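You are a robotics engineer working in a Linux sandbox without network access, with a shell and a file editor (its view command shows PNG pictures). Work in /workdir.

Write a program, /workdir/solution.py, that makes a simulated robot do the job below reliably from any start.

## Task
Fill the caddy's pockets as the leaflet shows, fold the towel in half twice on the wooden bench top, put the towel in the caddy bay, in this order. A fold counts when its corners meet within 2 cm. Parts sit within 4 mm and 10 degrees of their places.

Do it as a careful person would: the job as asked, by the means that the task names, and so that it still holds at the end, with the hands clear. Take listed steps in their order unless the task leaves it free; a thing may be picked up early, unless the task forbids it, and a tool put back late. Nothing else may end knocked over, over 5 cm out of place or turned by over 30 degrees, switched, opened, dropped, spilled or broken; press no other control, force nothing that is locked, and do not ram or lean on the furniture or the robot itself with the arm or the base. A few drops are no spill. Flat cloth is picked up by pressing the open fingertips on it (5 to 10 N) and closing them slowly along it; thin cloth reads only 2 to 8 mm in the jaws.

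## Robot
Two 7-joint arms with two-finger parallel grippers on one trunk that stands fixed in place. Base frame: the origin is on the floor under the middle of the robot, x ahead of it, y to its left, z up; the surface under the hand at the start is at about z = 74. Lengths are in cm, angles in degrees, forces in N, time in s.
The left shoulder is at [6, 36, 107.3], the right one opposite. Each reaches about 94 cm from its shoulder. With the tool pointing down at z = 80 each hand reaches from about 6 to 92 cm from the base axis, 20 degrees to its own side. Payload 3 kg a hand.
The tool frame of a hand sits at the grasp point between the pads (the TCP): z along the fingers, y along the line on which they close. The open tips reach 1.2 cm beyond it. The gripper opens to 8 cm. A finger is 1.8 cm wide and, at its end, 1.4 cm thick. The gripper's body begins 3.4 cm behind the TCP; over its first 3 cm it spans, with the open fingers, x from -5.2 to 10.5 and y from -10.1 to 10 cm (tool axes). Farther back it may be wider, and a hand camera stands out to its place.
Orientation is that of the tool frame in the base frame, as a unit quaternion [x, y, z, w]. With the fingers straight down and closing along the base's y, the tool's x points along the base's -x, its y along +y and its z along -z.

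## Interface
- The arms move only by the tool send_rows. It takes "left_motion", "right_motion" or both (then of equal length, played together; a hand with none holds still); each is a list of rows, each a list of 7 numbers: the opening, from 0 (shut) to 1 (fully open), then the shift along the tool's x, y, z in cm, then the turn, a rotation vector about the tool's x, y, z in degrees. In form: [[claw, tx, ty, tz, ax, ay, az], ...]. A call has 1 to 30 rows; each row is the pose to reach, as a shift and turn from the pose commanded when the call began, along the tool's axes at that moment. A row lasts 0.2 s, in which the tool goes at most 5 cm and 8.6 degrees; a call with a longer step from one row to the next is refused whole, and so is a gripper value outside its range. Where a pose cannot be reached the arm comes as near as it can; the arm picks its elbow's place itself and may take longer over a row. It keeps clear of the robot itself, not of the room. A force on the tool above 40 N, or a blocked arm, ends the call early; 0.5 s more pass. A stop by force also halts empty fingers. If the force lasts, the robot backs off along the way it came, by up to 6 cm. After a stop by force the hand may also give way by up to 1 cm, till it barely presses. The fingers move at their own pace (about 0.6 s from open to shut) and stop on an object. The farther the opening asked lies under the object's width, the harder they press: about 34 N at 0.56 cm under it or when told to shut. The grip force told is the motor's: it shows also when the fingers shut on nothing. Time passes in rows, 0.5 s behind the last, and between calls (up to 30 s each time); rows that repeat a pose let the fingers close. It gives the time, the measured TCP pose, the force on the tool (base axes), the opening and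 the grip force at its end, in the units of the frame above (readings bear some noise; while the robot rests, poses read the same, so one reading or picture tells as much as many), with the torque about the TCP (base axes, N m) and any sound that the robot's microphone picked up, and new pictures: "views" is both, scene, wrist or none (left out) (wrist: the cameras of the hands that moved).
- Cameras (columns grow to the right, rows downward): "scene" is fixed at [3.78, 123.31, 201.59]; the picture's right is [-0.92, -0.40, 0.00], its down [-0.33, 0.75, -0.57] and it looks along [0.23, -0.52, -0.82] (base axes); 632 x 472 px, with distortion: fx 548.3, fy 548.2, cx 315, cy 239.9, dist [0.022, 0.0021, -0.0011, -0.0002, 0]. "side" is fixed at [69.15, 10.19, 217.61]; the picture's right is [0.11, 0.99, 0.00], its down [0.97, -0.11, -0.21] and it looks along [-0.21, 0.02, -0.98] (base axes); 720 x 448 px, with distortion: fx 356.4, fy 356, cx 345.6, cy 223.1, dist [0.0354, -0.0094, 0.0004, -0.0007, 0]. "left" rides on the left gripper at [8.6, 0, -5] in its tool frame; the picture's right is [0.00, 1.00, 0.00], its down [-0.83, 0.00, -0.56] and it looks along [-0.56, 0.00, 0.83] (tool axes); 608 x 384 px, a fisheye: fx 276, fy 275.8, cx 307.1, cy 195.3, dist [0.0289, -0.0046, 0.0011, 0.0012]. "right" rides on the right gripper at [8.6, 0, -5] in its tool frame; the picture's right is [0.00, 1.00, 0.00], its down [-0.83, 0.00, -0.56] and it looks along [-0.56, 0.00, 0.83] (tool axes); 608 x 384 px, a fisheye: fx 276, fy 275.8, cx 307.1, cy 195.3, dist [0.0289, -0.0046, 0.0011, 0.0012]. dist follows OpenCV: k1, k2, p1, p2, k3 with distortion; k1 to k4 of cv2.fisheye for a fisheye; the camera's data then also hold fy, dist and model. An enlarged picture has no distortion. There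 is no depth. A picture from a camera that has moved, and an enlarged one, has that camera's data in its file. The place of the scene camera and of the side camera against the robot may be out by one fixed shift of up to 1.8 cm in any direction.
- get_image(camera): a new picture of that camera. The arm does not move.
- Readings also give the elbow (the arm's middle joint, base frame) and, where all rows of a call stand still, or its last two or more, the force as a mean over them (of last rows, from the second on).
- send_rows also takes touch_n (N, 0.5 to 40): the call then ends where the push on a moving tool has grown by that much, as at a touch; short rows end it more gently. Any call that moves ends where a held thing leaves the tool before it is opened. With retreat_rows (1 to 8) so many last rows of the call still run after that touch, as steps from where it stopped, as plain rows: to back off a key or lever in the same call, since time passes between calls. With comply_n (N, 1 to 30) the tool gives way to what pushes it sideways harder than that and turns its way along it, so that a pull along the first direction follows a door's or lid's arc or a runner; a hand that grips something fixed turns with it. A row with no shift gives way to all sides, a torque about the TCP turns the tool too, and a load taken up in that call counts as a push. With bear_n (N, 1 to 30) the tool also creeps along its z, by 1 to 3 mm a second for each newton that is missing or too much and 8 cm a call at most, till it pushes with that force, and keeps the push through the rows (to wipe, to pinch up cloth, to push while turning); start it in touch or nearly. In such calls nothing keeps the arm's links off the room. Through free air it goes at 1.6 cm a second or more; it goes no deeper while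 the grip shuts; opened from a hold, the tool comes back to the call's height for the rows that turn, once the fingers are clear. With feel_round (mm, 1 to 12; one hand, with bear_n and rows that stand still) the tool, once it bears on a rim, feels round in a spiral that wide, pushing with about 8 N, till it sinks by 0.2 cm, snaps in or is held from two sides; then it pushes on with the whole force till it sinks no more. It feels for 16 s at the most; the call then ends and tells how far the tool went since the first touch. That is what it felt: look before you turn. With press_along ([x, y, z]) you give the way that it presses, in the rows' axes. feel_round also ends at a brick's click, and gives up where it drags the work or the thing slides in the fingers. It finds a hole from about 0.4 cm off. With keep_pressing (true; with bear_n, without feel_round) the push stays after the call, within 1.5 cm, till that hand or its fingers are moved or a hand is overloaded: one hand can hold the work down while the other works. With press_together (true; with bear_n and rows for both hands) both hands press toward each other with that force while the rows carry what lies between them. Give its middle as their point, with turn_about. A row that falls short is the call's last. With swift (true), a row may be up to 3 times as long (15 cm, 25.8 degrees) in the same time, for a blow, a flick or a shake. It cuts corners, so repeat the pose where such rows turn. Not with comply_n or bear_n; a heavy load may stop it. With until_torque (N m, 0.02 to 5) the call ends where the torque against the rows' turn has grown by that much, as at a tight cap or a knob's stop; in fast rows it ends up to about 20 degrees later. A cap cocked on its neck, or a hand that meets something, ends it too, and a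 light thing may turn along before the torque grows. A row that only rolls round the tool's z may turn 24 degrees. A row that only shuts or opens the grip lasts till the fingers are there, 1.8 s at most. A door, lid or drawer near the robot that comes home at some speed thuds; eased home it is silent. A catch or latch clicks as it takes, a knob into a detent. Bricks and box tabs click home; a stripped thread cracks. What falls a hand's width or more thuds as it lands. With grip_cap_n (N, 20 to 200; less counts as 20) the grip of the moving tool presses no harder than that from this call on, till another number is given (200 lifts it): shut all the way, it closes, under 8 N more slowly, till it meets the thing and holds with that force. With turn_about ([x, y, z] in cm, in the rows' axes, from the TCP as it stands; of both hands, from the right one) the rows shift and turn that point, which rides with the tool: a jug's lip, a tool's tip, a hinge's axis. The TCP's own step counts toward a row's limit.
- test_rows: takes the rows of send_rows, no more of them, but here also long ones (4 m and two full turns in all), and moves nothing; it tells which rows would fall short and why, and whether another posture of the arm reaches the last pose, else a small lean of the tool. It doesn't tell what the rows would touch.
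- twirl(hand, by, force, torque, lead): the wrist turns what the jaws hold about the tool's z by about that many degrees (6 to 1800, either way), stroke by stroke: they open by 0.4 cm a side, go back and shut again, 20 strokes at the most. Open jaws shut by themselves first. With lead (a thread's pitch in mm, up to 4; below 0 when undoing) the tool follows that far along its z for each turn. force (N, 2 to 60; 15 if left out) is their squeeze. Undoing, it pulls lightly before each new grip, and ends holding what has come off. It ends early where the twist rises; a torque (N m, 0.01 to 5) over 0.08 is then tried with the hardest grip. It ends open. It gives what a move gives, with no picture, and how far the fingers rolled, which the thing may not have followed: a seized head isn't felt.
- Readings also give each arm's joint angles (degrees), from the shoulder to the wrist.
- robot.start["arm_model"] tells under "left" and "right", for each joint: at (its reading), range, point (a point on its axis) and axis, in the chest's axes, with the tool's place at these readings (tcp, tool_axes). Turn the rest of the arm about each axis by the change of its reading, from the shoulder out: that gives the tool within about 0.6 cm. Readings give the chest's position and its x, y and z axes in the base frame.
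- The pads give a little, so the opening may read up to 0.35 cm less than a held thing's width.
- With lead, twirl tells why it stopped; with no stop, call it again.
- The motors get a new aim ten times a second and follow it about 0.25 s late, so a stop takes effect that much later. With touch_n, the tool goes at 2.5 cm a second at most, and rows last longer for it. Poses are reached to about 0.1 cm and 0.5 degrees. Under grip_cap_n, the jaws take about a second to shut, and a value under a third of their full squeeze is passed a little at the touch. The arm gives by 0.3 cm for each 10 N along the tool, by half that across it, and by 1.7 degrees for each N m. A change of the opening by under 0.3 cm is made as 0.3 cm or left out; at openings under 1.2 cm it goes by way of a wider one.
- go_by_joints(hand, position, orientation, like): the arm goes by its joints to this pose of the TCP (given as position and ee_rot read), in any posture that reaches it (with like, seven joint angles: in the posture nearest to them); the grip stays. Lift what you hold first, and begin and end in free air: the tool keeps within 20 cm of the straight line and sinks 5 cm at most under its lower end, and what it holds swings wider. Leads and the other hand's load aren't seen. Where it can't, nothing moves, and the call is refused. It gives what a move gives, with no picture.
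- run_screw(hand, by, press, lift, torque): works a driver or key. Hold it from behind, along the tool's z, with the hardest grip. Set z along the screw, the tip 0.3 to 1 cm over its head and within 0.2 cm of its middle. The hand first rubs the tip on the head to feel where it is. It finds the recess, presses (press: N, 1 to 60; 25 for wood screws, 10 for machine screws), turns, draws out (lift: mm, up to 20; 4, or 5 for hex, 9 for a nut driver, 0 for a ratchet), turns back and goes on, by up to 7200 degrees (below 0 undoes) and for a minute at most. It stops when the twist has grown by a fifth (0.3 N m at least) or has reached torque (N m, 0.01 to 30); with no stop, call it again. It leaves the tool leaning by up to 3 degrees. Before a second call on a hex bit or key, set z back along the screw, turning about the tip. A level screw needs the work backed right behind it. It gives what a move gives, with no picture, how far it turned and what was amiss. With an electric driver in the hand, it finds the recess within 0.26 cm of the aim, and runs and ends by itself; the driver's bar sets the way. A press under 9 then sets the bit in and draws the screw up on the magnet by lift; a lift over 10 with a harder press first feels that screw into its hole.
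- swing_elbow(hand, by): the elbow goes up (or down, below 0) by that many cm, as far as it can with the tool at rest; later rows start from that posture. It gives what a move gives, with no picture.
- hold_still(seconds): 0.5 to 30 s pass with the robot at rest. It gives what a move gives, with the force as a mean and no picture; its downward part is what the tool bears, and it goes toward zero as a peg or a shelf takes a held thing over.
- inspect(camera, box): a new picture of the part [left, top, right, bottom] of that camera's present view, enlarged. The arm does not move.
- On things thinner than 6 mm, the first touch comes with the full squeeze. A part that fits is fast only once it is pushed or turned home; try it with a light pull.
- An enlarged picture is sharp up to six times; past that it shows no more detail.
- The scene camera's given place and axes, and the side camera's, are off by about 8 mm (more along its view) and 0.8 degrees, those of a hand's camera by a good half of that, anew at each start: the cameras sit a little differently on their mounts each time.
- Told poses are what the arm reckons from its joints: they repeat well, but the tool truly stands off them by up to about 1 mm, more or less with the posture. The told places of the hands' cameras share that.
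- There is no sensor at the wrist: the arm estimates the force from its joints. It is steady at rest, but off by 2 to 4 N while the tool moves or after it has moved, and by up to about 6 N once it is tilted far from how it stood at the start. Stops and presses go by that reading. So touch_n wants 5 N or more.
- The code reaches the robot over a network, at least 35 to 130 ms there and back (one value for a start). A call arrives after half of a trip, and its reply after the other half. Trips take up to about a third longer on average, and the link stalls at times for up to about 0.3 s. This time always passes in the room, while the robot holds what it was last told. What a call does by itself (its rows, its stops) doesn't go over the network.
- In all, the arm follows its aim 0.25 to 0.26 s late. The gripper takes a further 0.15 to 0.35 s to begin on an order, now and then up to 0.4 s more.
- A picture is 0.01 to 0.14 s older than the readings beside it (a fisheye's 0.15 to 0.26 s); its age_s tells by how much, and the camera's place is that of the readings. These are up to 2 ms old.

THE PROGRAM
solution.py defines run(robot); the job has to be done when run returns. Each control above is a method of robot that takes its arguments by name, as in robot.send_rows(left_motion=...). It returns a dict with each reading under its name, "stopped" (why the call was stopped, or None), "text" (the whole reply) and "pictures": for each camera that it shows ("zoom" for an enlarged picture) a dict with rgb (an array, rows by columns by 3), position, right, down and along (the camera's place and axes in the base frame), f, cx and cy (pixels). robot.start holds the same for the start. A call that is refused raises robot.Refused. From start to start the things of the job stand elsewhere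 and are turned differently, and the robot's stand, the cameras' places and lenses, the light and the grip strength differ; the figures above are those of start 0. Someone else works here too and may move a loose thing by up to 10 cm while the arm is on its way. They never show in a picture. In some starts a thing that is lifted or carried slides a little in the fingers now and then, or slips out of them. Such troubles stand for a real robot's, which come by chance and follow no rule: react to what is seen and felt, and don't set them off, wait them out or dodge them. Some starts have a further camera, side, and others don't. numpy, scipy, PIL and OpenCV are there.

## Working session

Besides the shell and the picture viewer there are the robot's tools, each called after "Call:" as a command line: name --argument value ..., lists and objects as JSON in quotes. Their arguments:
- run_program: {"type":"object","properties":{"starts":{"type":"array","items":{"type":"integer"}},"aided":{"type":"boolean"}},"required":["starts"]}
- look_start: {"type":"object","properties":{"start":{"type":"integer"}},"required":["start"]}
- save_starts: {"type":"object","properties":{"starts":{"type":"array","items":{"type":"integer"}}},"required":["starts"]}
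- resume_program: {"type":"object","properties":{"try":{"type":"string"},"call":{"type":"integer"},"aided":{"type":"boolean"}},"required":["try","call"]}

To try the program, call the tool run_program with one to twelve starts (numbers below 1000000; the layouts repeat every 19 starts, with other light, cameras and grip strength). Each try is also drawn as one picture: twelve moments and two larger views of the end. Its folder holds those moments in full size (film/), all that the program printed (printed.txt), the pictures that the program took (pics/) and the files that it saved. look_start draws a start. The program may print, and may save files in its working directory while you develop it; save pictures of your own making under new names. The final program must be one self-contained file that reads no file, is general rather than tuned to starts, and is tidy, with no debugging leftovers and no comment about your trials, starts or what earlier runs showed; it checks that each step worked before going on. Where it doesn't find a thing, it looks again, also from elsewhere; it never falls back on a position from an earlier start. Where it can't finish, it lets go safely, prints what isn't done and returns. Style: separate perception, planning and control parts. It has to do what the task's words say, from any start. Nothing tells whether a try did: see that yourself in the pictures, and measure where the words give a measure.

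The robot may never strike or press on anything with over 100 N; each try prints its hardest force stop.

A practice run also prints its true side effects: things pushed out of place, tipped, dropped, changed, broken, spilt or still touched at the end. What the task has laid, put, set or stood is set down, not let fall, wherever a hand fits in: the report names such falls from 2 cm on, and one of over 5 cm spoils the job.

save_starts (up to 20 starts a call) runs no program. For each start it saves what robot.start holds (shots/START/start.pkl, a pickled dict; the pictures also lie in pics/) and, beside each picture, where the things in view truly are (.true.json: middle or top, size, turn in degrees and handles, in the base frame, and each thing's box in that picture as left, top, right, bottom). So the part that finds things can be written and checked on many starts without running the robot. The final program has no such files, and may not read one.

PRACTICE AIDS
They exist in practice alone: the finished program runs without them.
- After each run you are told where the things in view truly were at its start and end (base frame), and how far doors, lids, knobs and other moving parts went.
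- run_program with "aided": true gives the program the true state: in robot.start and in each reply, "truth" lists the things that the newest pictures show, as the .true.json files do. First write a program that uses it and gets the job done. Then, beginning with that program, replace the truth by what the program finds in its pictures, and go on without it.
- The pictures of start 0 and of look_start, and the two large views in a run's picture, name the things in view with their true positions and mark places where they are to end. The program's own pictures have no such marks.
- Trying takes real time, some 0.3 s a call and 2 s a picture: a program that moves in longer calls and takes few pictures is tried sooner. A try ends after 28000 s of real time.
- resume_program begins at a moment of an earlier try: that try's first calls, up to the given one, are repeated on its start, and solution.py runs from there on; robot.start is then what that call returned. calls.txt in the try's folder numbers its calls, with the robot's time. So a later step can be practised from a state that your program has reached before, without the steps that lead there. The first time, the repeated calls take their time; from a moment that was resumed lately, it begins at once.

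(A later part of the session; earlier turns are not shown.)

```bash
cd /workdir && cat src/a_head.py src/b_models.py src/c_view.py
```

```text
"""Kit a pit caddy: fill its pockets as the leaflet shows, fold the towel twice, lay it in the bay.

Lengths are in cm, angles in degrees, forces in N; poses are in the robot's base frame.
"""
import copy
import functools
import itertools
from dataclasses import dataclass, field, replace

import cv2
import numpy as np
from scipy import ndimage
from scipy.spatial import ConvexHull
from scipy.spatial.transform import Rotation
import pickle, time, os  # DEV
np.set_printoptions(precision=2, suppress=True, linewidth=200)  # DEV
cv2.setNumThreads(1)  # DEV
T0 = time.time()  # DEV
def LOG(*a):  # DEV
    with open('log.txt', 'a') as f: print(f'[{time.time() - T0:.0f}]', *a, file=f)  # DEV


# ======================================================================================
# Geometry
# ======================================================================================

X, Y, Z = np.eye(3)


def vec(*values):
    return np.array(values, float)


def unit(v):
    v = np.asarray(v, float)
    return v / (np.linalg.norm(v, axis=-1, keepdims=True) + 1e-12)


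def turn(axis, degrees):
    """Rotation matrix about an axis."""
    return Rotation.from_rotvec(unit(axis) * np.radians(degrees)).as_matrix()


def rotvec(matrix):
    """Rotation vector of a matrix, in degrees."""
    return Rotation.from_matrix(matrix).as_rotvec(degrees=True)


def heading(v):
    return float(np.degrees(np.arctan2(v[1], v[0])))


def angle_between(a, b):
    return float(np.degrees(np.arccos(np.clip(unit(a) @ unit(b), -1, 1))))


def wrap(degrees, period=360.0):
    return (degrees + period / 2) % period - period / 2


class Pose:
    """A rigid transform: rotation matrix R and position p."""

    def __init__(self, p=(0, 0, 0), R=np.eye(3)):
        self.p, self.R = np.array(p, float), np.array(R, float)

    def __matmul__(self, other):
        return Pose(self.p + self.R @ other.p, self.R @ other.R)

    def __call__(self, points):
        return np.asarray(points, float) @ self.R.T + self.p

    def __repr__(self): return f'<{self.p} yaw {heading(self.R[:, 0]):.1f} z {self.R[:, 2]}>'  # DEV
    def inv(self):
        return Pose(-self.R.T @ self.p, self.R.T)

    def shifted(self, shift):
        return Pose(self.p + shift, self.R)

    def nudged(self, step):
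        """Moved by a shift and a rotation vector (radians), both along its own axes."""
        return self @ Pose(step[:3], Rotation.from_rotvec(step[3:]).as_matrix())

    def towards(self, other, share):
        spin = Rotation.from_rotvec(share * rotvec(self.R.T @ other.R), degrees=True)
        return Pose(self.p + share * (other.p - self.p), self.R @ spin.as_matrix())

    def gap(self, other):
        """Distance and angle to another pose."""
        return np.linalg.norm(self.p - other.p), np.linalg.norm(rotvec(self.R.T @ other.R))
VERBOSE = False  # DEV
def TRUE(arms, part):  # DEV
    names = {'servo': 'spare servo', 'motor': 'spare motor', 'cell': 'purple cell'}  # DEV
    c = part.pose((part.kind.corners.min(0) + part.kind.corners.max(0)) / 2)  # DEV
    T = [t for t in getattr(arms, 'truth', None) or [] if t['name'] == names.get(part.kind.name, part.kind.name)]  # DEV
    t = min(T, key=lambda t: np.linalg.norm(c - t['centre']), default=None)  # DEV
    return f"| err {c - t['centre']} T{part.tilt:.1f}/{t['tilt']} y{wrap(heading(part.pose.R[:, 0]) - t['yaw']):.1f}" if t else ''  # DEV
SHOWN = []  # DEV
def TOWEL(arms):  # DEV
    t = [t for t in getattr(arms, 'truth', None) or [] if t['name'] == 'towel']  # DEV
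    return np.array(t[0]['own_corners']) if t else None  # DEV
def SHOW(arms, view=None, o=None):  # DEV
    if view is None: view = arms.look('left')  # DEV
    C = TOWEL(arms); k = 1.0  # DEV
    im = np.clip(sample(view.rgb, view.project(BENCH_GRID)), 0, 255).astype(np.uint8)  # DEV
    px = lambda p: (int(round((p[1] + 20) / CELL_CM)), int(round((p[0] - 24) / CELL_CM)))  # DEV
    for p in o.points if o else []: im[min(px(p)[1], 299), min(px(p)[0], 599)] = (0, 255, 255)  # DEV
    for c in o.corners if o else []: cv2.putText(im, f'{c.doubt:.1f}', px(c.tip + 2 * c.outward), 0, .35, (0, 0, 0), 1)  # DEV
    for i, c in enumerate(C if C is not None else []): cv2.putText(im, str(i + 1), px(c + (1, -.8, 0)), 0, .4, (0, 200, 0) if c[2] < 76 else (0, 0, 255), 1)  # DEV
    y0 = int((getattr(arms, 'wall', 23) + 10) / CELL_CM); im = im[:250, y0:y0 + 320].copy(); n = len(SHOWN); SHOWN.append(n)  # DEV
    cv2.putText(im, str(n), (3, 14), 0, .5, (255, 0, 255), 2); cv2.imwrite(f'o{n:02d}.png', im[..., ::-1])  # DEV
    LOG(f'#{n}', arms.reply['time_s'], None if C is None else C.tolist(), f'area {o.area:.0f} {o.corners}' if o else '')  # DEV
def MARK(arms, tag, *more):  # DEV
    if tag[0].islower(): arms.look('left')  # DEV
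    C = TOWEL(arms)  # DEV
    if C is None: return LOG('@', tag, 'unseen')  # DEV
    d = lambda i, j: round(float(np.linalg.norm(C[i] - C[j])), 1)  # DEV
    LOG('@', tag, f'pairs {d(0, 1)} {d(2, 3)} max {max(d(i, j) for i in range(4) for j in range(i))}', C.tolist(), *more)  # DEV
def REL(arms, tag):  # DEV
    C = TOWEL(arms)  # DEV
    if C is None: return LOG('@', tag, 'unseen')  # DEV
    C = C[ORDER]; d = lambda i, j: round(float(np.linalg.norm(C[i] - C[j])), 1)  # DEV
    LOG('@', tag, f'| pairs {d(0, 1)} {d(2, 3)} max {max(d(i, j) for i in range(4) for j in range(i))}', C[0, :2].round(1).tolist(), (C - C[0] * (1, 1, 0) - (0, 0, 74)).round(1).tolist())  # DEV
ORDER = [0, 1, 2, 3]  # DEV
def NAME(arms):  # DEV
    C = TOWEL(arms)  # DEV
    if C is not None: ORDER[:] = [int(np.argmax((C - C.mean(0))[:, :2] @ d)) for d in ((-1, 1), (1, 1), (1, -1), (-1, -1))]; LOG('@ flat', C[ORDER].tolist())  # DEV
def TIPSHOW(arms, view, spot):  # DEV
    im = np.clip(view.rgb, 0, 255).astype(np.uint8).copy(); C = TOWEL(arms); n = len(SHOWN); SHOWN.append(n)  # DEV
    for s in spot: cv2.circle(im, tuple(int(v) for v in view.project(s)), 5, (0, 255, 255), 2)  # DEV
    for i, c in enumerate(C if C is not None else []): cv2.putText(im, str(i + 1), tuple(int(v) for v in view.project(c) + (-4, 4)), 0, .5, (0, 200, 0), 2)  # DEV
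    cv2.imwrite(f'o{n:02d}.png', im[:, 104:504, ::-1]); LOG(f'#{n}', arms.reply['time_s'], spot, None if C is None else C.tolist())  # DEV
def HOOK(*a): return None  # DEV


# ======================================================================================
# Models: the shapes of the hand and of the things
# ======================================================================================

TABLE = 74.0            # height of the bench tops
BENCH_EDGE = 30.5       # x of the wooden bench's near edge
TIP = 1.2               # the finger tips reach this far beyond the TCP
OPEN = 8.0              # widest opening of the jaws


@dataclass(eq=False)
class Solid:
    """A convex piece of a model, with the colour class that it shows (None: no telling colour)."""
    corners: np.ndarray
    colour: str = None
    facing: np.ndarray = None       # a flat patch is seen from this side only
    depth: float = 0.0              # a flat patch may lie this deep under its rim
    covered: tuple = ()             # the ends of a cylinder that other pieces hide: -1 bottom, 1 top


def box(x, y, z, colour=None, facing=None):
    spans = [s if isinstance(s, tuple) else (-s / 2, s / 2) for s in (x, y, z)]
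    return Solid(np.unique(list(itertools.product(*spans)), axis=0).astype(float), colour, facing)


def rounded(solid, radius):
    """A box with its edges rounded off."""
    signs = np.sign(solid.corners - solid.corners.mean(0))
    bulges = unit(np.vstack([np.eye(3), 1 - np.eye(3), np.ones(3)]))
    return replace(solid, corners=(solid.corners[:, None] + radius * signs[:, None] * (bulges - 1)).reshape(-1, 3))


def cylinder(diameter, z, colour=None, x=0.0, **more):
    angles = np.linspace(0, 2 * np.pi, 24, endpoint=False)
    ring = [(x + diameter / 2 * np.cos(a), diameter / 2 * np.sin(a), h) for h in sorted(set(z)) for a in angles]
    return Solid(np.array(ring), colour, **more)


def disc(diameter, z, colour, x=0.0):
    return cylinder(diameter, (z, z), colour, x, facing=Z)


def hand_boxes(opening):
    """The gripper as boxes (low corner, high corner) in the tool frame; the fingers come first."""
    h = opening / 2
    finger = [((-0.9, h, -1.0), (0.9, h + 1.4, TIP)),
              ((-1.1, h + 0.3, -2.2), (1.1, h + 2.0, -1.0)),
              ((-1.1, h + 0.6, -3.6), (1.1, h + 2.6, -2.2))]
    mirrored = [((lo[0], -hi[1], lo[2]), (hi[0], -lo[1], hi[2])) for lo, hi in finger]
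    body = [((-2.4, -10.1, -5.0), (2.4, 10.1, -3.4)),
            ((-3.2, -10.4, -11.0), (3.2, 10.4, -5.0)),
            ((-5.2, -3.0, -9.0), (0.0, 3.0, -3.5)),
            ((0.0, -2.0, -10.0), (10.5, 2.0, -3.5)),
            ((-5.0, -5.0, -30.0), (5.0, 5.0, -11.0))]
    return np.array(finger + mirrored + body, float)


def well(x, y, size, rim, floor, colour):
    """The floor of a round (one size) or oblong (two sizes) recess."""
    solid = disc(size[0], rim, colour) if len(size) == 1 else box(*size, (rim, rim), colour, Z)
    return replace(solid, corners=solid.corners + (x, y, 0), depth=rim - floor)


@dataclass(eq=False)
class Mark:
    """A printed patch that tells a part's faces apart: its frame, size and pattern of brightness."""
    frame: Pose
    size: tuple
    pattern: np.ndarray


def lettering(text, ink):
    """The pattern of a line of text that fills the middle of its patch; ink is 1 (light) or -1 (dark)."""
    sheet = np.zeros((120, 600), np.uint8)
    cv2.putText(sheet, text, (20, 90), cv2.FONT_HERSHEY_SIMPLEX, 2.5, 255, 9)
    x, y, w, h = cv2.boundingRect(sheet)
    line = cv2.resize(sheet[y:y + h, x:x + w], (40, 10), interpolation=cv2.INTER_AREA)
    return ink * np.pad(line, 3).astype(np.float32)


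@dataclass(eq=False)
class Kind:
    """A kind of part. Its frame is at the middle of its foot, z up and x along its long side."""
    name: str
    size: tuple             # of the body that the jaws hold: length, thickness, height
    solids: list
    marks: tuple = ()

    @property
    def round(self):
        return self.size[0] == self.size[1]

    @property
    def colour(self):
        return self.solids[0].colour

    @property
    def corners(self):
        return np.vstack([s.corners for s in self.solids])

    @property
    def middle(self):
        return Z * self.size[2] / 2

    def above(self, height):
        """What shows of the part when it is sunk this deep into a hole."""
        return [replace(s, corners=np.maximum(s.corners, (-np.inf, -np.inf, height))) for s in self.solids]


SEAM = -np.pad(np.ones((1, 20), np.float32), ((4, 4), (0, 0)))
BATTERY = Kind('battery pack', (5.6, 2.0, 6.6),
               [rounded(box(5.6, 2.0, (0, 6.6), 'green'), 0.35), box(1.6, 0.7, (6.6, 7.2), 'yellow')],
               (Mark(Pose((0, -1.0, 4.5), turn(X, 90)), (4.4, 1.6), lettering('7.4 V', 1)),))
CELL = Kind('cell', (2.1, 2.1, 6.9), [cylinder(2.08, (0, 6.88), 'purple')],
            (Mark(Pose((0, 0, 6.9)), (1.8, 1.8),
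                  np.float32(np.hypot(*np.mgrid[-0.9:0.9:12j, -0.9:0.9:12j]) < 0.75)),))
MOTOR = Kind('motor', (3.6, 3.6, 5.2),
             [cylinder(3.6, (1.5, 4.05), 'black', covered=(-1, 1)), disc(3.5, 5.2, 'grey'),
              cylinder(3.6, (0, 5.2)), cylinder(1.3, (5.2, 5.55)), cylinder(0.32, (5.55, 6.8))])
FUSES = Kind('fuse case', (4.5, 2.3, 4.4), [rounded(box(4.46, 2.26, (0, 4.4), 'yellow'), 0.15)],
             (Mark(Pose((0, 0, 4.4)), (3.55, 1.15), lettering('FUSES', -1)),
              Mark(Pose((0, -1.13, 3.7), turn(X, 90)), (3.4, 0.7), SEAM),
              Mark(Pose((0, 1.13, 3.7), turn(X, -90)), (3.4, 0.7), SEAM)))
POT = Kind('grease pot', (3.3, 3.3, 5.0),
           [cylinder(3.34, (3.8, 4.95), 'red', covered=(-1,)), cylinder(3.2, (0, 3.8), 'white', covered=(1,))],
           (Mark(Pose((0, 0, 5.0)), (2.7, 0.75), lettering('GREASE', 1)),))
SERVO = Kind('servo', (4.0, 2.0, 3.7),
             [rounded(box(4.0, 2.0, (0, 3.7), 'blue'), 0.08), cylinder(1.88, (3.82, 4.12), 'white', x=1.0),
              box((-2.7, -2.0), 1.8, (2.7, 2.95), 'blue'), box((2.0, 2.7), 1.8, (2.7, 2.95), 'blue')])

# The caddy's frame is at the middle of its underside, x along the row of pockets, y toward the bay.
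# The pockets are listed in the leaflet's order: part, middle, size.
POCKETS = [(BATTERY, (12.4, -10.0), (2.2, 5.8)),
           (CELL, (7.7, -8.05), (2.26,)),
           (CELL, (7.7, -11.95), (2.26,)),
           (MOTOR, (2.5, -10.0), (3.8,)),
           (FUSES, (-2.7, -10.0), (2.4, 4.6)),
           (POT, (-7.7, -10.0), (3.4,)),
           (SERVO, (-12.6, -10.0), (2.2, 4.2))]
CADDY_FLOOR, FOAM_TOP, CADDY_RIM = 0.6, 2.6, 3.0
CADDY = [box(30.6, 28.4, (0.0, CADDY_RIM), 'orange'), well(0, -10, (29.8, 7.6), CADDY_RIM, FOAM_TOP, 'foam')]
POCKET_FLOORS = [well(*middle, size, FOAM_TOP - 0.13, CADDY_FLOOR, 'orange') for _, middle, size in POCKETS]
CADDY_BODY = [box(30.6, 28.4, (0, CADDY_FLOOR)), box(30.6, (-14.2, -6.0), (0, FOAM_TOP))]
CADDY_BODY += [box(30.6, (y, y + 0.4), (0, CADDY_RIM)) for y in (-14.2, -6.2, 13.8)]
CADDY_BODY += [box((x, x + 0.4), 28.4, (0, CADDY_RIM)) for x in (-15.3, 14.9)]

# The spares board has a block with two holes for cells at its +x end.
BOARD_TOP, BLOCK_TOP = 1.1, 2.5
BOARD = [box((-14.8, 10.7), 9.0, (0, BOARD_TOP), 'brown'), box((10.7, 14.8), 9.0, (0, BLOCK_TOP))]
BLOCK_HOLES = [(12.4, -2.2), (12.4, 2.2)]

# The leaflet leans back from its foot; its frame is at the right end of the foot.
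LEAFLET = [Solid(np.array([(x, y, z) for x, z in ((0, 0), (20, 0), (12, 27), (20, 27)) for y in (0, 43)], float))]


# ======================================================================================
# Perception: pictures, colours and outlines
# ======================================================================================

WOOD_RGB = vec(215, 192, 140)       # pictures are balanced so that the bench shows this colour


def ramp(value, low, high):
    return np.clip((value - low) / (high - low), 0, 1)


def band(value, *steps):
    return ramp(value, steps[0], steps[1]) * ramp(value, steps[3], steps[2])


def colour_map(rgb, name):
    """How much each pixel looks like a colour class, from 0 to 1."""
    r, g, b = np.moveaxis(rgb, -1, 0)
    top = rgb.max(-1)
    scale = top + 20
    chroma = (top - rgb.min(-1)) / scale
    if name == 'green':
        return ramp((g - np.maximum(r, b)) / scale, 0.04, 0.24)
    if name == 'blue':
        return ramp((b - r) / scale, 0.18, 0.42) * ramp((b - g) / scale, 0.08, 0.2) * ramp((g - r) / scale, -0.02, 0.06)
    if name == 'purple':
        return ramp((b - g) / scale, 0.1, 0.35) * ramp((r - g) / scale, 0.02, 0.1)
    if name == 'yellow':
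        return ramp((g - b) / (g + 20), 0.36, 0.52) * ramp(g / (r + 1), 0.68, 0.78) * ramp(g / (r + 1), 1.25, 1.1)
    if name == 'red':
        return ramp((r - g) / scale, 0.3, 0.55) * ramp((g - b) / scale, 0.12, 0.05) * ramp((r - b) / scale, 0.2, 0.4)
    if name == 'orange':
        return ramp((r - g) / scale, 0.2, 0.42) * ramp((g - b) / scale, 0.04, 0.1)
    if name == 'foam':
        return ramp(top, 170, 100) * ramp((r - b) / scale, 0.45, 0.15)
    if name == 'black':
        return ramp(top, 85, 45) * ramp(chroma, 0.5, 0.35)
    if name == 'white':
        return ramp(top, 90, 140) * ramp(chroma, 0.25, 0.14) * ramp((r - b) / scale, -0.05, 0.0)
    if name == 'grey':
        return ramp(top, 80, 110) * ramp(chroma, 0.25, 0.12)
    if name == 'brown':
        return band(g / (r + 1), 0.66, 0.72, 0.81, 0.86) * band(b / (g + 1), 0.6, 0.67, 0.85, 0.92) * ramp(r, 50, 80)
    if name == 'wood':
        return band(g / (r + 1), 0.8, 0.85, 0.96, 1.0) * band(b / (g + 1), 0.5, 0.58, 0.85, 0.92) * ramp(r, 60, 100)
    if name == 'glare':
        return ramp(np.minimum(r, g), 200, 220) * band(b / (g + 1), 0.5, 0.58, 0.92, 0.97)
    raise KeyError(name)


def sample(image, uv):
    """Bilinear lookup at pixel positions of any shape; zero outside the picture."""
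    flat = np.asarray(uv, np.float32).reshape(-1, 2)
    spare = -len(flat) % 1024
    grid = np.vstack([flat, np.zeros((spare + 1024, 2), np.float32)]).reshape(-1, 1024, 2)
    values = cv2.remap(image, grid, None, cv2.INTER_LINEAR)
    return values.reshape(-1, *image.shape[2:])[:len(flat)].reshape(*np.shape(uv)[:-1], *image.shape[2:])


@dataclass
class Mount:
    """What has been learnt about a hand camera: its true seat and its colour balance."""
    error: np.ndarray = field(default_factory=lambda: np.zeros(6))
    gain: np.ndarray = field(default_factory=lambda: np.ones(3))


class View:
    """A hand camera's picture, with the geometry that ties it to the base frame."""

    def __init__(self, picture, mount, tool, opening):
        self.raw, self.mount, self.tool, self.opening = picture['rgb'], mount, tool, opening
        u, _, vt = np.linalg.svd(np.array([picture['right'], picture['down'], picture['along']]).T)
        self.told = Pose(picture['position'], u @ vt)
        self.centre = vec(picture['cx'], picture['cy'])
        self.focal = vec(picture['f'], picture.get('fy', picture['f']))
        self.fisheye = picture['dist'] if picture.get('model') == 'fisheye' else None
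        self.refresh()

    def refresh(self):
        """Take over the mount's present calibration."""
        self.pose = self.told.nudged(self.mount.error)
        self.rgb = cv2.GaussianBlur((self.raw * self.mount.gain).astype(np.float32), (0, 0), 0.6)
        self.maps = {}

    def _bend(self, angle):
        return angle * np.polyval([*self.fisheye[::-1], 1], angle * angle)

    def project(self, points, pose=None):
        pose = pose or self.pose
        local = (np.asarray(points, float) - pose.p) @ pose.R
        xy, z = local[..., :2], local[..., 2:]
        if self.fisheye is None:
            return self.centre + self.focal * xy / np.maximum(z, 1e-3)
        radius = np.sqrt((xy * xy).sum(-1, keepdims=True)) + 1e-9
        return self.centre + self.focal * xy / radius * self._bend(np.minimum(np.arctan2(radius, z), 1.5))

    def rays(self, uv):
        xy = (np.asarray(uv, float) - self.centre) / self.focal
        if self.fisheye is None:
            return unit(np.concatenate([xy, np.ones_like(xy[..., :1])], -1)) @ self.pose.R.T
        radius = np.linalg.norm(xy, axis=-1, keepdims=True) + 1e-9
        angles = np.linspace(0, 1.5, 300)
        angle = np.interp(radius, self._bend(angles), angles)
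        return np.concatenate([xy / radius * np.sin(angle), np.cos(angle)], -1) @ self.pose.R.T

    def on_plane(self, uv, z):
        rays = self.rays(uv)
        return self.pose.p + rays * (z - self.pose.p[2]) / np.minimum(rays[..., 2:], -1e-3)

    def pixels_per_cm(self, point):
        return self.focal[0] / np.linalg.norm(point - self.pose.p)

    def region(self, points):
        """A mask of the pixels within the convex outline of some points."""
        mask = np.zeros(self.raw.shape[:2], np.float32)
        return cv2.fillConvexPoly(mask, cv2.convexHull(self.project(points).round().astype(np.int32)), 1.0)

    def without(self, things):
        """The same view with some things, each given by its corners, blanked out."""
        hidden = np.max([1 - self.clear] + [self.region(corners) for corners in things], axis=0)
        view = copy.copy(self)
        view.maps = {'clear': 1 - cv2.dilate(hidden, np.ones((5, 5)))}
        return view

    def colour(self, name):
        if name not in self.maps:
            self.maps[name] = colour_map(self.rgb, name).astype(np.float32) * self.clear
        return self.maps[name]

    @property
    def clear(self):
        """1 where the picture shows the room, 0 where it shows the hand or lies outside the lens."""
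        if 'clear' not in self.maps:
            rows, cols = self.raw.shape[:2]
            uv = np.stack(np.meshgrid(np.arange(1.5, cols, 4), np.arange(1.5, rows, 4)), -1)
            rays = self.rays(uv) @ self.tool.R
            eye = self.tool.inv()(self.pose.p)
            hidden = np.zeros(uv.shape[:2], bool)
            for low, high in hand_boxes(self.opening)[:7]:
                near, far = (low - 0.15 - eye) / rays, (high + 0.15 - eye) / rays
                enter, leave = np.minimum(near, far).max(-1), np.maximum(near, far).min(-1)
                hidden |= (enter < leave) & (leave > 0)
            if self.fisheye is not None:
                hidden |= np.linalg.norm(uv - self.centre, axis=-1) > 0.485 * cols
            self.maps['clear'] = 1 - cv2.resize(hidden.astype(np.float32), (cols, rows))
        return self.maps['clear']


def balance_colours(view):
    """Set the camera's gains from the wooden bench, which fills much of the view."""
    r, g, b = np.moveaxis(view.raw.astype(float) + 1, -1, 0)
    wood = (r > 120) & (abs(g / r - 0.9) < 0.08) & (abs(b / g - 0.76) < 0.12) & (view.clear > 0.5)
    if wood.sum() > 2000:
        view.mount.gain = WOOD_RGB / np.median(view.raw[wood], axis=0)
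        view.refresh()


def outline(solid, pose, view, spacing):
    """Points along a solid's outline (model frame), their pixels and the outward normals there."""
    corners = pose(solid.corners)
    sight = unit(corners.mean(0) - view.pose.p)
    if solid.facing is not None and pose.R @ solid.facing @ sight > -0.15:
        return None
    across = unit(np.cross(sight, view.pose.R[:, 1]))
    local = (corners - view.pose.p) @ np.array([across, np.cross(across, sight), sight]).T
    if local[:, 2].min() < 1:
        return None
    ring = solid.corners[cv2.convexHull((local[:, :2] / local[:, 2:]).astype(np.float32), returnPoints=False)[:, 0]]
    edges = np.roll(ring, -1, 0) - ring
    lengths = np.linalg.norm(np.cross(edges @ pose.R.T, sight), axis=1) + 1e-9
    ends = np.cumsum(lengths)
    along = np.arange(spacing / 2, ends[-1], spacing)
    index = np.searchsorted(ends, along)
    points = ring[index] + edges[index] * (1 - (ends[index] - along) / lengths[index])[:, None]
    eye, directions = pose.inv()(view.pose.p), edges[index]
    for end in solid.covered:
        # A band shows the near half of its rim at the end that faces the camera.
        level, near = end * (end * ring[:, 2]).max(), unit(eye * (1, 1, 0))
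        rim = (abs(points[:, 2] - level) < 1e-6) & (end * (eye[2] - level) > 0) & (points @ near < 0)
        points[rim] -= 2 * np.outer(points[rim] @ near, near)
        directions[rim] -= 2 * np.outer(directions[rim] @ near, near)
    if solid.depth:
        # A recess shows the far edges of its floor, cut off by the near edges of its rim.
        outward = np.cross(edges, Z)
        outward *= np.sign((outward * (ring - ring.mean(0))).sum(1, keepdims=True))
        far = (outward[index] * (points - eye)).sum(1) > 0
        points[far, 2] -= solid.depth
        other_end = points + (eye - points) * (np.where(far, 1, -1) * solid.depth / (eye[2] - points[:, 2]))[:, None]
        seen = (other_end @ outward.T < (ring * outward).sum(1)).all(1)
        points, directions = points[seen], directions[seen]
    uv = view.project(pose(points))
    tangent = unit(view.project(pose(points + 0.01 * directions)) - uv)
    normal = tangent[:, ::-1] * (1, -1)
    return points, uv, normal * np.sign(cv2.contourArea(view.project(pose(ring)).astype(np.float32), True))


def find_edges(view, colour, uv, normal, reach):
    """Along each normal, the offset (pixels) at which the colour class ends, and how clearly it does."""
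    step = max(reach / 12, 0.5)
    width = max(int(2.0 / step), 2)
    count = int(reach / step) + 1
    offsets = np.arange(-count - width, count + width + 1) * step
    line = uv[:, None] + normal[:, None] * offsets[:, None]
    kernel = np.r_[np.ones(width), 0, -np.ones(width)] / width
    response = ndimage.correlate1d(sample(view.colour(colour), line), kernel)[:, width:-width]
    response *= ndimage.minimum_filter1d(sample(view.clear, line), 2 * width + 1)[:, width:-width] > 0.9
    offsets = offsets[width:-width]
    best = np.argmax(response * (1 - 0.4 * (offsets / offsets[-1]) ** 2), axis=1)
    contrast = response[np.arange(len(uv)), best] * (best > 0) * (best < len(offsets) - 1)
    # The class boundary is only near the true edge: settle on the steepest change of colour.
    fine = np.arange(-2.5, 2.6, 0.5) * max(step, 1.0)
    colours = sample(view.rgb, uv[:, None] + normal[:, None] * (offsets[best, None] + fine)[..., None])
    change = unit(colours[:, -1] - colours[:, 0])
    slope = np.maximum(np.einsum('ijk,ik->ij', np.diff(colours, axis=1), change), 0) ** 2 + 1e-9
    return offsets[best] + slope @ (fine[1:] + fine[:-1]) / 2 / slope.sum(1), contrast


def match_outlines(solids, pose, view, reach, spacing):
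    """Pair a model's outlines with colour edges: (model points, normals, edge pixels, contrasts)."""
    found = []
    pixels = max(reach * view.pixels_per_cm(pose.p), 2.5)
    for solid in solids:
        drawn = outline(solid, pose, view, spacing) if solid.colour else None
        if drawn is not None and len(drawn[0]):
            points, uv, normal = drawn
            offset, contrast = find_edges(view, solid.colour, uv, normal, pixels)
            keep = contrast > 0.3
            found.append((points[keep], normal[keep], (uv + normal * offset[:, None])[keep], contrast[keep]))
    empty = (np.zeros((0, 3)), np.zeros((0, 2)), np.zeros((0, 2)), np.zeros(0))
    return [np.concatenate(column) for column in zip(empty, *found)]


def fit_outlines(solids, state, unknowns, views, reaches, spacing, prior):
    """Move a model till its outlines lie on the pictures' colour edges.

    state(x) gives the model's pose and the cameras' poses for a parameter vector x; prior(x) gives
    further residuals, in pixels. The search for edges narrows through the given reaches (cm).
    """
    x = np.zeros(unknowns)
    for reach in reaches:
        pose, cameras = state(x)
        for view, camera in zip(views, cameras):
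            view.pose = camera
        matches = [match_outlines(solids, pose, view, reach, spacing) for view in views]
        contrast = np.concatenate([m[3] for m in matches])
        scale = np.concatenate([np.full(len(m[0]), max(0.3 * reach * v.pixels_per_cm(pose.p), 0.6))
                                for m, v in zip(matches, views)])

        def misfit(x):
            pose, cameras = state(x)
            return np.concatenate([((v.project(pose(m[0]), c) - m[2]) * m[1]).sum(1)
                                   for m, v, c in zip(matches, views, cameras)] + [prior(x)])

        error = misfit(x)
        slope = np.array([(misfit(x + 1e-4 * e) - error) / 1e-4 for e in np.eye(len(x))]).T
        step, weight = np.zeros(len(x)), np.ones(len(error))
        for _ in range(4):
            left = (error + slope @ step)[:len(scale)]
            weight[:len(scale)] = contrast / (1 + (left / scale) ** 2) * np.minimum(1, 1.5 / scale) ** 2
            step = -np.linalg.solve(slope.T * weight @ slope + 1e-6 * np.eye(len(x)), slope.T * weight @ error)
        x = x + step
    return x


def outline_score(solids, pose, views, reach=0.2, spacing=0.3):
    """How much of a model's outline (cm, summed over the views) lies on edges, and how much is in view."""
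    matched = shown = 0.0
    for view in views:
        pixels = max(reach * view.pixels_per_cm(pose.p), 1.5)
        for solid in solids:
            drawn = outline(solid, pose, view, spacing)
            if drawn is None or not len(drawn[0]):
                continue
            _, uv, normal = drawn
            clear = sample(view.clear, uv)
            if solid.colour:
                offset, contrast = find_edges(view, solid.colour, uv, normal, 2 * pixels)
                fit = ramp(contrast, 0.15, 0.5) * np.exp(-0.5 * (offset / pixels) ** 2)
            else:
                line = uv[:, None] + normal[:, None] * np.arange(-2.0, 3.0)[:, None] * min(pixels / 2, 1.5)
                colours = sample(view.rgb, line)
                fit = ramp(np.linalg.norm(colours[:, 2:] - colours[:, :-2], axis=2).max(1), 15, 45)
            matched += spacing * fit @ clear
            shown += spacing * clear.sum()
    return matched, shown
```

```bash
cd /workdir && cat src/f_control.py; cat lp.py; cat t25.py; ls runs/103_start1071/pics | head -50; python lp.py 103 1071 | head -60
```

```text
# ======================================================================================
# Control: the arms and their cameras
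# ======================================================================================

HANDS = ('left', 'right')


class Stuck(Exception):
    """A step of the job cannot be done."""


@dataclass
class Step:
    """A corner of a hand's path. What is left out stays as it is."""
    pose: Pose = None
    opening: float = None
    rows: int = 1           # at least so many rows are taken to get there


class Arms:
    """The robot's controls, in terms of poses in the base frame."""

    def __init__(self, robot):
        self.robot, self.reply = robot, robot.start
        self.openings = {hand: min(self.width(hand), OPEN) for hand in HANDS}
        self.mounts = {hand: Mount() for hand in HANDS}
        self.reach = {}

    def pose(self, hand):
        return Pose(self.reply[f'{hand}_position'], Rotation.from_quat(self.reply[f'{hand}_ee_rot']).as_matrix())

    def width(self, hand):
        return self.reply[f'{hand}_width']

    def force(self, hand):
        return vec(*self.reply.get(f'{hand}_mean force', self.reply[f'{hand}_wrist_force']))

    def is_wound_up(self, hand):
        """Has the shoulder turned so far that it hems the arm in?"""
        swing, _, twist = self.reply[f'{hand}_joint angles'][:3]
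        return max(abs(swing), abs(twist)) > 100

    def _rows(self, hand, poses, openings):
        start, spin, rows = self.pose(hand).inv(), np.zeros(3), []
        for pose, opening in zip(poses, openings):
            short_way = rotvec(start.R @ pose.R)
            spin = min((short_way, short_way - 360 * unit(short_way)), key=lambda way: np.linalg.norm(way - spin))
            rows.append([float(value) for value in (np.clip(opening / OPEN, 0, 1), *(start @ pose).p, *spin)])
        return rows

    def follow(self, paths, speed=4.5, spin=7.5, **options):
        """Lead one or both hands through their steps together. Tells whether they got to the end.

        speed (cm) and spin (degrees) limit each row; the options are those of send_rows.
        """
        poses, openings = {h: [self.pose(h)] for h in paths}, {h: [self.openings[h]] for h in paths}
        for steps in zip(*paths.values()):
            ends = {h: step.pose or poses[h][-1] for h, step in zip(paths, steps)}
            count = int(np.ceil(max([step.rows for step in steps]
                                    + [np.linalg.norm(ends[h].p - poses[h][-1].p) / speed for h in paths]
                                    + [turn_between(h, poses[h][-1], ends[h]) / spin for h in paths])))
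            for hand, step in zip(paths, steps):
                poses[hand] += steps_between(hand, poses[hand][-1], ends[hand], count)
                last = openings[hand][-1]
                openings[hand] += list(np.linspace(last, last if step.opening is None else step.opening, count + 1)[1:])
        total = len(next(iter(poses.values()))) - 1
        for rows in np.array_split(np.arange(1, total + 1), (total + 29) // 30):
            part = slice(rows[0], rows[-1] + 1)
            motions = {f'{h}_motion': self._rows(h, poses[h][part], openings[h][part]) for h in paths}
            try:
                self.reply = self.robot.send_rows(**motions, **options)
            except self.robot.Refused:
                LOG('REFUSED', __import__('sys').exc_info()[1])  # DEV
                return False
            self.openings.update({h: openings[h][rows[-1]] for h in paths})
            gaps = [self.pose(h).gap(poses[h][rows[-1]]) for h in paths]
            if VERBOSE or self.reply['stopped']: LOG('  ', self.reply['time_s'], (self.reply['stopped'] or '')[:110], *[f'{h[0]} {self.pose(h).p} F{self.force(h)} w{self.width(h)}' for h in paths], np.round(gaps, 2).tolist())  # DEV
            if self.reply['stopped'] or any(gap[0] > (3.0 if 'bear_n' in options else 0.8) or gap[1] > 4 for gap in gaps):
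                if not self.reply['stopped']: LOG('   SHORT', np.round(gaps, 2).tolist(), [poses[h][rows[-1]] for h in paths], self.reply['text'][-420:].replace('\n', ' | '))  # DEV
                return False
        return True

    def go(self, hand, *poses, opening=None, **options):
        return self.follow({hand: [Step(pose, opening) for pose in poses]}, **options)

    def go_by_joints(self, hand, pose):
        """Go to a pose in the posture nearest to the one at the start. Tells whether the hand got there."""
        try:
            self.reply = self.robot.go_by_joints(hand=hand, position=pose.p.tolist(), like=self.robot.start[f'{hand}_joint angles'],
                                                 orientation=Rotation.from_matrix(pose.R).as_quat().tolist())
        except self.robot.Refused:
            return False
        return self.pose(hand).gap(pose)[0] < 1.0

    def set_jaws(self, hand, opening):
        """Open or shut the jaws where the hand is, and return the width that they come to."""
        self.follow({hand: [Step(opening=opening)]})
        return self.width(hand)

    def can_reach(self, hand, pose):
        """Does the arm get to a pose by way of a point above it?"""
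        key = (hand, *(pose.p / 3).round(), *(pose.R.ravel() * 6).round())
        if key not in self.reach:
            start = self.pose(hand)
            above = Pose((*pose.p[:2], max(pose.p[2], TABLE + 14)), pose.R)
            poses = steps_between(hand, start, above, 2 + int(turn_between(hand, start, above) / 45)) + [pose]
            try:
                answer = self.robot.test_rows(**{f'{hand}_motion': self._rows(hand, poses, [OPEN] * len(poses))})
                self.reach[key] = 'every row is in reach' in answer['text']
            except self.robot.Refused:
                self.reach[key] = False
            if not self.reach[key]: LOG('   out of reach', pose, 'from', start, len(poses), answer['text'][:330].replace('\n', ' | '))  # DEV
        return self.reach[key]

    def _view(self, hand, picture):
        return View(picture, self.mounts[hand], self.pose(hand), self.width(hand))

    def look(self, hand):
        reply = self.robot.get_image(camera=hand)
        self.truth = reply.get('truth')  # DEV
        return self._view(hand, reply['pictures'][hand])

    def look_closer(self, hand, view, points):
        """An enlarged picture of some points in the hand camera's present view."""
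        uv, (rows, cols) = view.project(points), view.raw.shape[:2]
        middle, half = (uv.min(0) + uv.max(0)) / 2, max(np.ptp(uv, axis=0).max() / 2 + 15, 50)
        box = np.clip([*(middle - half), *(middle + half)], 0, [cols - 1, rows - 1] * 2)
        return self._view(hand, self.robot.inspect(camera=hand, box=[int(edge) for edge in box])['pictures']['zoom'])
import sys,re,glob
for s in sys.argv[2:]:
    print('==',s)
    for l in open(f'runs/{sys.argv[1]}_start{s}/log.txt'):
        l=l.rstrip()
        if 'PARTS' in l: print(l); break
        if not l.startswith('[') or re.search(r'\] +(fits|caddy|hover|gripped)',l): continue
        l=re.sub(r'the commanded pose.*? r \[','r [',l); l=re.sub(r' mount .*','',l); l=re.sub(r' grip [\d.]+ take.*? w ',' w ',l); l=re.sub(r'<\[[^>]*> moved','moved',l) if 'examined' in l else l
        l=l.replace('stopped in row','stop').replace('(right hand): ','').replace('the force on the tool','F')
        print(l[:135])
exec(open('dev.py').read())
import json
CAM=Pose((8.6,0,-5),np.array([[0,1,0],[-.829,0,-.559],[-.559,0,.829]]).T)
def view(f,m):
    j=json.load(open(f[:-4]+'.json')); j['rgb']=np.array(__import__('PIL.Image').Image.open(f).convert('RGB'))
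    v=View(j,m,None,8.0); v.tool=v.told@CAM.inv(); return v
def state(run):
    p,R,leaf,bare,cl,wall,mounts=pickle.load(open(f'runs/{run}/state.pkl','rb')); return Pose(p,R),wall,Mount(*mounts['left'])
if __name__=='__main__':
  for s in (38,39,40,41,42,43,46,47,48,49,52,53):
    caddy,wall,m=state(f'090_start{s}'); fs=sorted(glob.glob(f'runs/090_start{s}/pics/*_left.png'))
    V=[view(f,m) for f in fs]; V=[v for v in V if v.pose.p[2]>108 and v.pose.p[1]>wall+10][:8]
    print(s,caddy.p,np.round(find_bench_edge(V,wall+5,wall+45),2))
000_left.json
000_left.png
000_right.json
000_right.png
000_scene.json
000_scene.png
000_side.json
000_side.png
003_right.json
003_right.png
006_right.json
006_right.png
008_right.json
008_right.png
011_right.json
011_right.png
013_right.json
013_right.png
019_right.json
019_right.png
025_right.json
025_right.png
026_zoom.json
026_zoom.png
028_right.json
028_right.png
029_zoom.json
029_zoom.png
035_right.json
035_right.png
040_right.json
040_right.png
047_right.json
047_right.png
048_zoom.json
048_zoom.png
050_right.json
050_right.png
051_zoom.json
051_zoom.png
057_right.json
057_right.png
059_right.json
059_right.png
062_right.json
062_right.png
064_right.json
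064_right.png
074_right.json
074_right.png
== 1071
[108] survey <[50.66  9.13 74.  ] yaw -0.3 z [0. 0. 1.]>
[131] plan battery pack HOME w 5.6 open 7.4
[156] held [-0.08  0.12  0.05] pitch -0.0 q0.61 w5.59 | err [-0.03  0.13 -0.07] T0.3/0 y-0.5
[163] held [-0.04 -0.11 -0.03] pitch -0.0 q0.60 w5.59 | err [-0.07  0.05 -0.03] T0.3/0 y-0.5
[169] seat short -0.03 [ 0.01  0.03 -0.03] [-0.5 -1.3 -2.2]
[176] placed battery pack [-0.16  0.03  0.  ] q0.86 | err [-0.21  0.14  0.  ] T0.0/0 y-0.5
[183] plan cell HOME w 2.08 open 3.88
[209] held [-0.03  0.05 -0.04] pitch -0.0 q0.74 w2.04 | err [-0.13  0.11 -0.13] T0.0/0 y-160.7
[216] held [ 0.04  0.05 -0.  ] pitch 0.0 q0.76 w2.04 | err [-0.09  0.14 -0.09] T0.0/0 y-160.1
[221] seat short 0.01 [0.02 0.05 0.01] [-0.5 -1.7 -0.5]
[227] placed cell [-0.25 -0.12  0.  ] q0.97 | err [-0.47 -0.01 -0.06] T0.0/0 y134.1
[247] examined cell [ 67.75 -24.58  75.04] T90 q0.91 moved [0.11 4.18] | err [-0.06  0.13  0.04] T90.0/90 y-1.1
[256]    out of reach <[ 62.62 -29.5   78.78] yaw 180.0 z [-0.96  0.   -0.28]> from <[ 72.58 -26.91  86.58] yaw -25.0 z [-0.18  0.08 -0
[257]    out of reach <[ 62.48 -29.1   79.13] yaw -140.0 z [-0.74 -0.62 -0.28]> from <[ 72.58 -26.91  86.58] yaw -25.0 z [-0.18  0.08 -
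[257]    out of reach <[ 62.59 -29.29  79.13] yaw -160.0 z [-0.9  -0.33 -0.28]> from <[ 72.58 -26.91  86.58] yaw -25.0 z [-0.18  0.08 -
[259]    out of reach <[ 62.59 -29.71  78.78] yaw 160.0 z [-0.9   0.33 -0.28]> from <[ 72.58 -26.91  86.58] yaw -25.0 z [-0.18  0.08 -0
[259] plan cell ASIDE w 2.08 open 3.88
[288] held [-0.03  0.04  0.  ] pitch 0.0 q0.44 w1.99 | err [-0.06  0.05  0.24] T0.5/0 y34.0
[293]    111.9 stop 4 F changed by as much as was asked; r [ 62.28 -28.97  80.12] F[-1.8 -3.2  2.3] w1.99 [[0.32, 0.42]]
[320] examined cell [ 61.85 -29.45  77.24] T0 q0.86 moved [  0.25 110.29] | err [-0.05  0.15 -0.27] T0.1/0 y-76.3
[326] plan cell HOME w 2.08 open 3.88
[347] held [-0.08  0.07 -0.14] pitch -0.0 q0.86 w2.04 | err [-0.09  0.08 -0.18] T0.5/1 y22.7
[355] held [ 0.03 -0.03  0.02] pitch 0.0 q0.89 w2.04 | err [-0.06  0.02 -0.25] T0.1/0 y22.0
[360] seat short -0.03 [ 0.02  0.01 -0.03] [-1.5 -0.9 -2. ]
[365] placed cell [-0.02 -0.22  0.  ] q0.79 | err [ 0.03 -0.16 -0.06] T0.0/0 y-143.6
[412] survey <[50.64  9.18 74.  ] yaw -0.3 z [0. 0. 1.]>
[466] survey <[50.71  9.21 74.  ] yaw -0.3 z [0. 0. 1.]>
[482] plan motor HOME w 3.6 open 4.6
[490] FAILED motor
[528] survey <[50.62  9.18 74.  ] yaw -0.3 z [0. 0. 1.]>
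[537] plan motor HOME w 3.6 open 4.6
[544] FAILED motor
[583] survey <[50.68  9.2  74.  ] yaw -0.4 z [0. 0. 1.]>
[584] plan motor HOME w 3.6 open 4.6
[597] FAILED motor
[635] survey <[50.68  9.19 74.  ] yaw -0.4 z [0. 0. 1.]>
[643] plan motor HOME w 3.6 open 5.4
[648] FAILED motor
[684] survey <[50.79  9.13 74.  ] yaw -0.7 z [0. 0. 1.]>
[686] plan motor HOME w 3.6 open 4.6
[697] FAILED motor
[732] survey <[50.68  9.17 74.  ] yaw -0.5 z [0. 0. 1.]>
[735] plan motor HOME w 3.6 open 4.6
[747] FAILED motor
[781] survey <[50.64  9.16 74.  ] yaw -0.4 z [0. 0. 1.]>
[782] plan motor HOME w 3.6 open 4.6
[793] FAILED motor
[832] survey <[50.68  9.16 74.  ] yaw -0.4 z [0. 0. 1.]>
[834] plan motor HOME w 3.6 open 4.6
[847] FAILED motor
[885] survey <[50.64  9.17 74.  ] yaw -0.5 z [0. 0. 1.]>
[909]    SHORT [[0.65, 8.85]] [<[ 27.07 -18.12  86.71] yaw 173.8 z [ 0.19 -0.02 -0.98]>] oint angles: [-12.9, -73.9, 89.2, 173.8, 88.9,
[913] examined fuse case [ 32.52 -18.87  74.98] T91 q0.67 moved [  0.22 179.71] | err [-0.08  0.03 -0.12] T90.6/89 y-0.7
[919]    out of reach <[ 37.6  -29.02  78.38] yaw -50.0 z [ 0.62 -0.74 -0.28]> from <[ 27.71 -18.07  86.81] yaw -177.7 z [ 0.15  0.   -
[920] plan fuse case ASIDE w 4.46 open 5.46
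[947] held [-0.06  0.05  0.01] pitch 0.0 q0.85 w4.44 | err [ 0.03  0.18 -0.  ] T0.3/1 y0.2
[975] examined fuse case [ 37.99 -29.58  76.2 ] T0 q0.94 moved [0.08 1.3 ] | err [0.09 0.12 0.  ] T0.0/0 y-0.3
[977] plan fuse case HOME w 2.26 open 4.06
[1001] held [-0.06 -0.01 -0.12] pitch -0.0 q0.73 w2.21 | err [ 0.04 -0.36  0.04] T0.2/0 y-0.3
```

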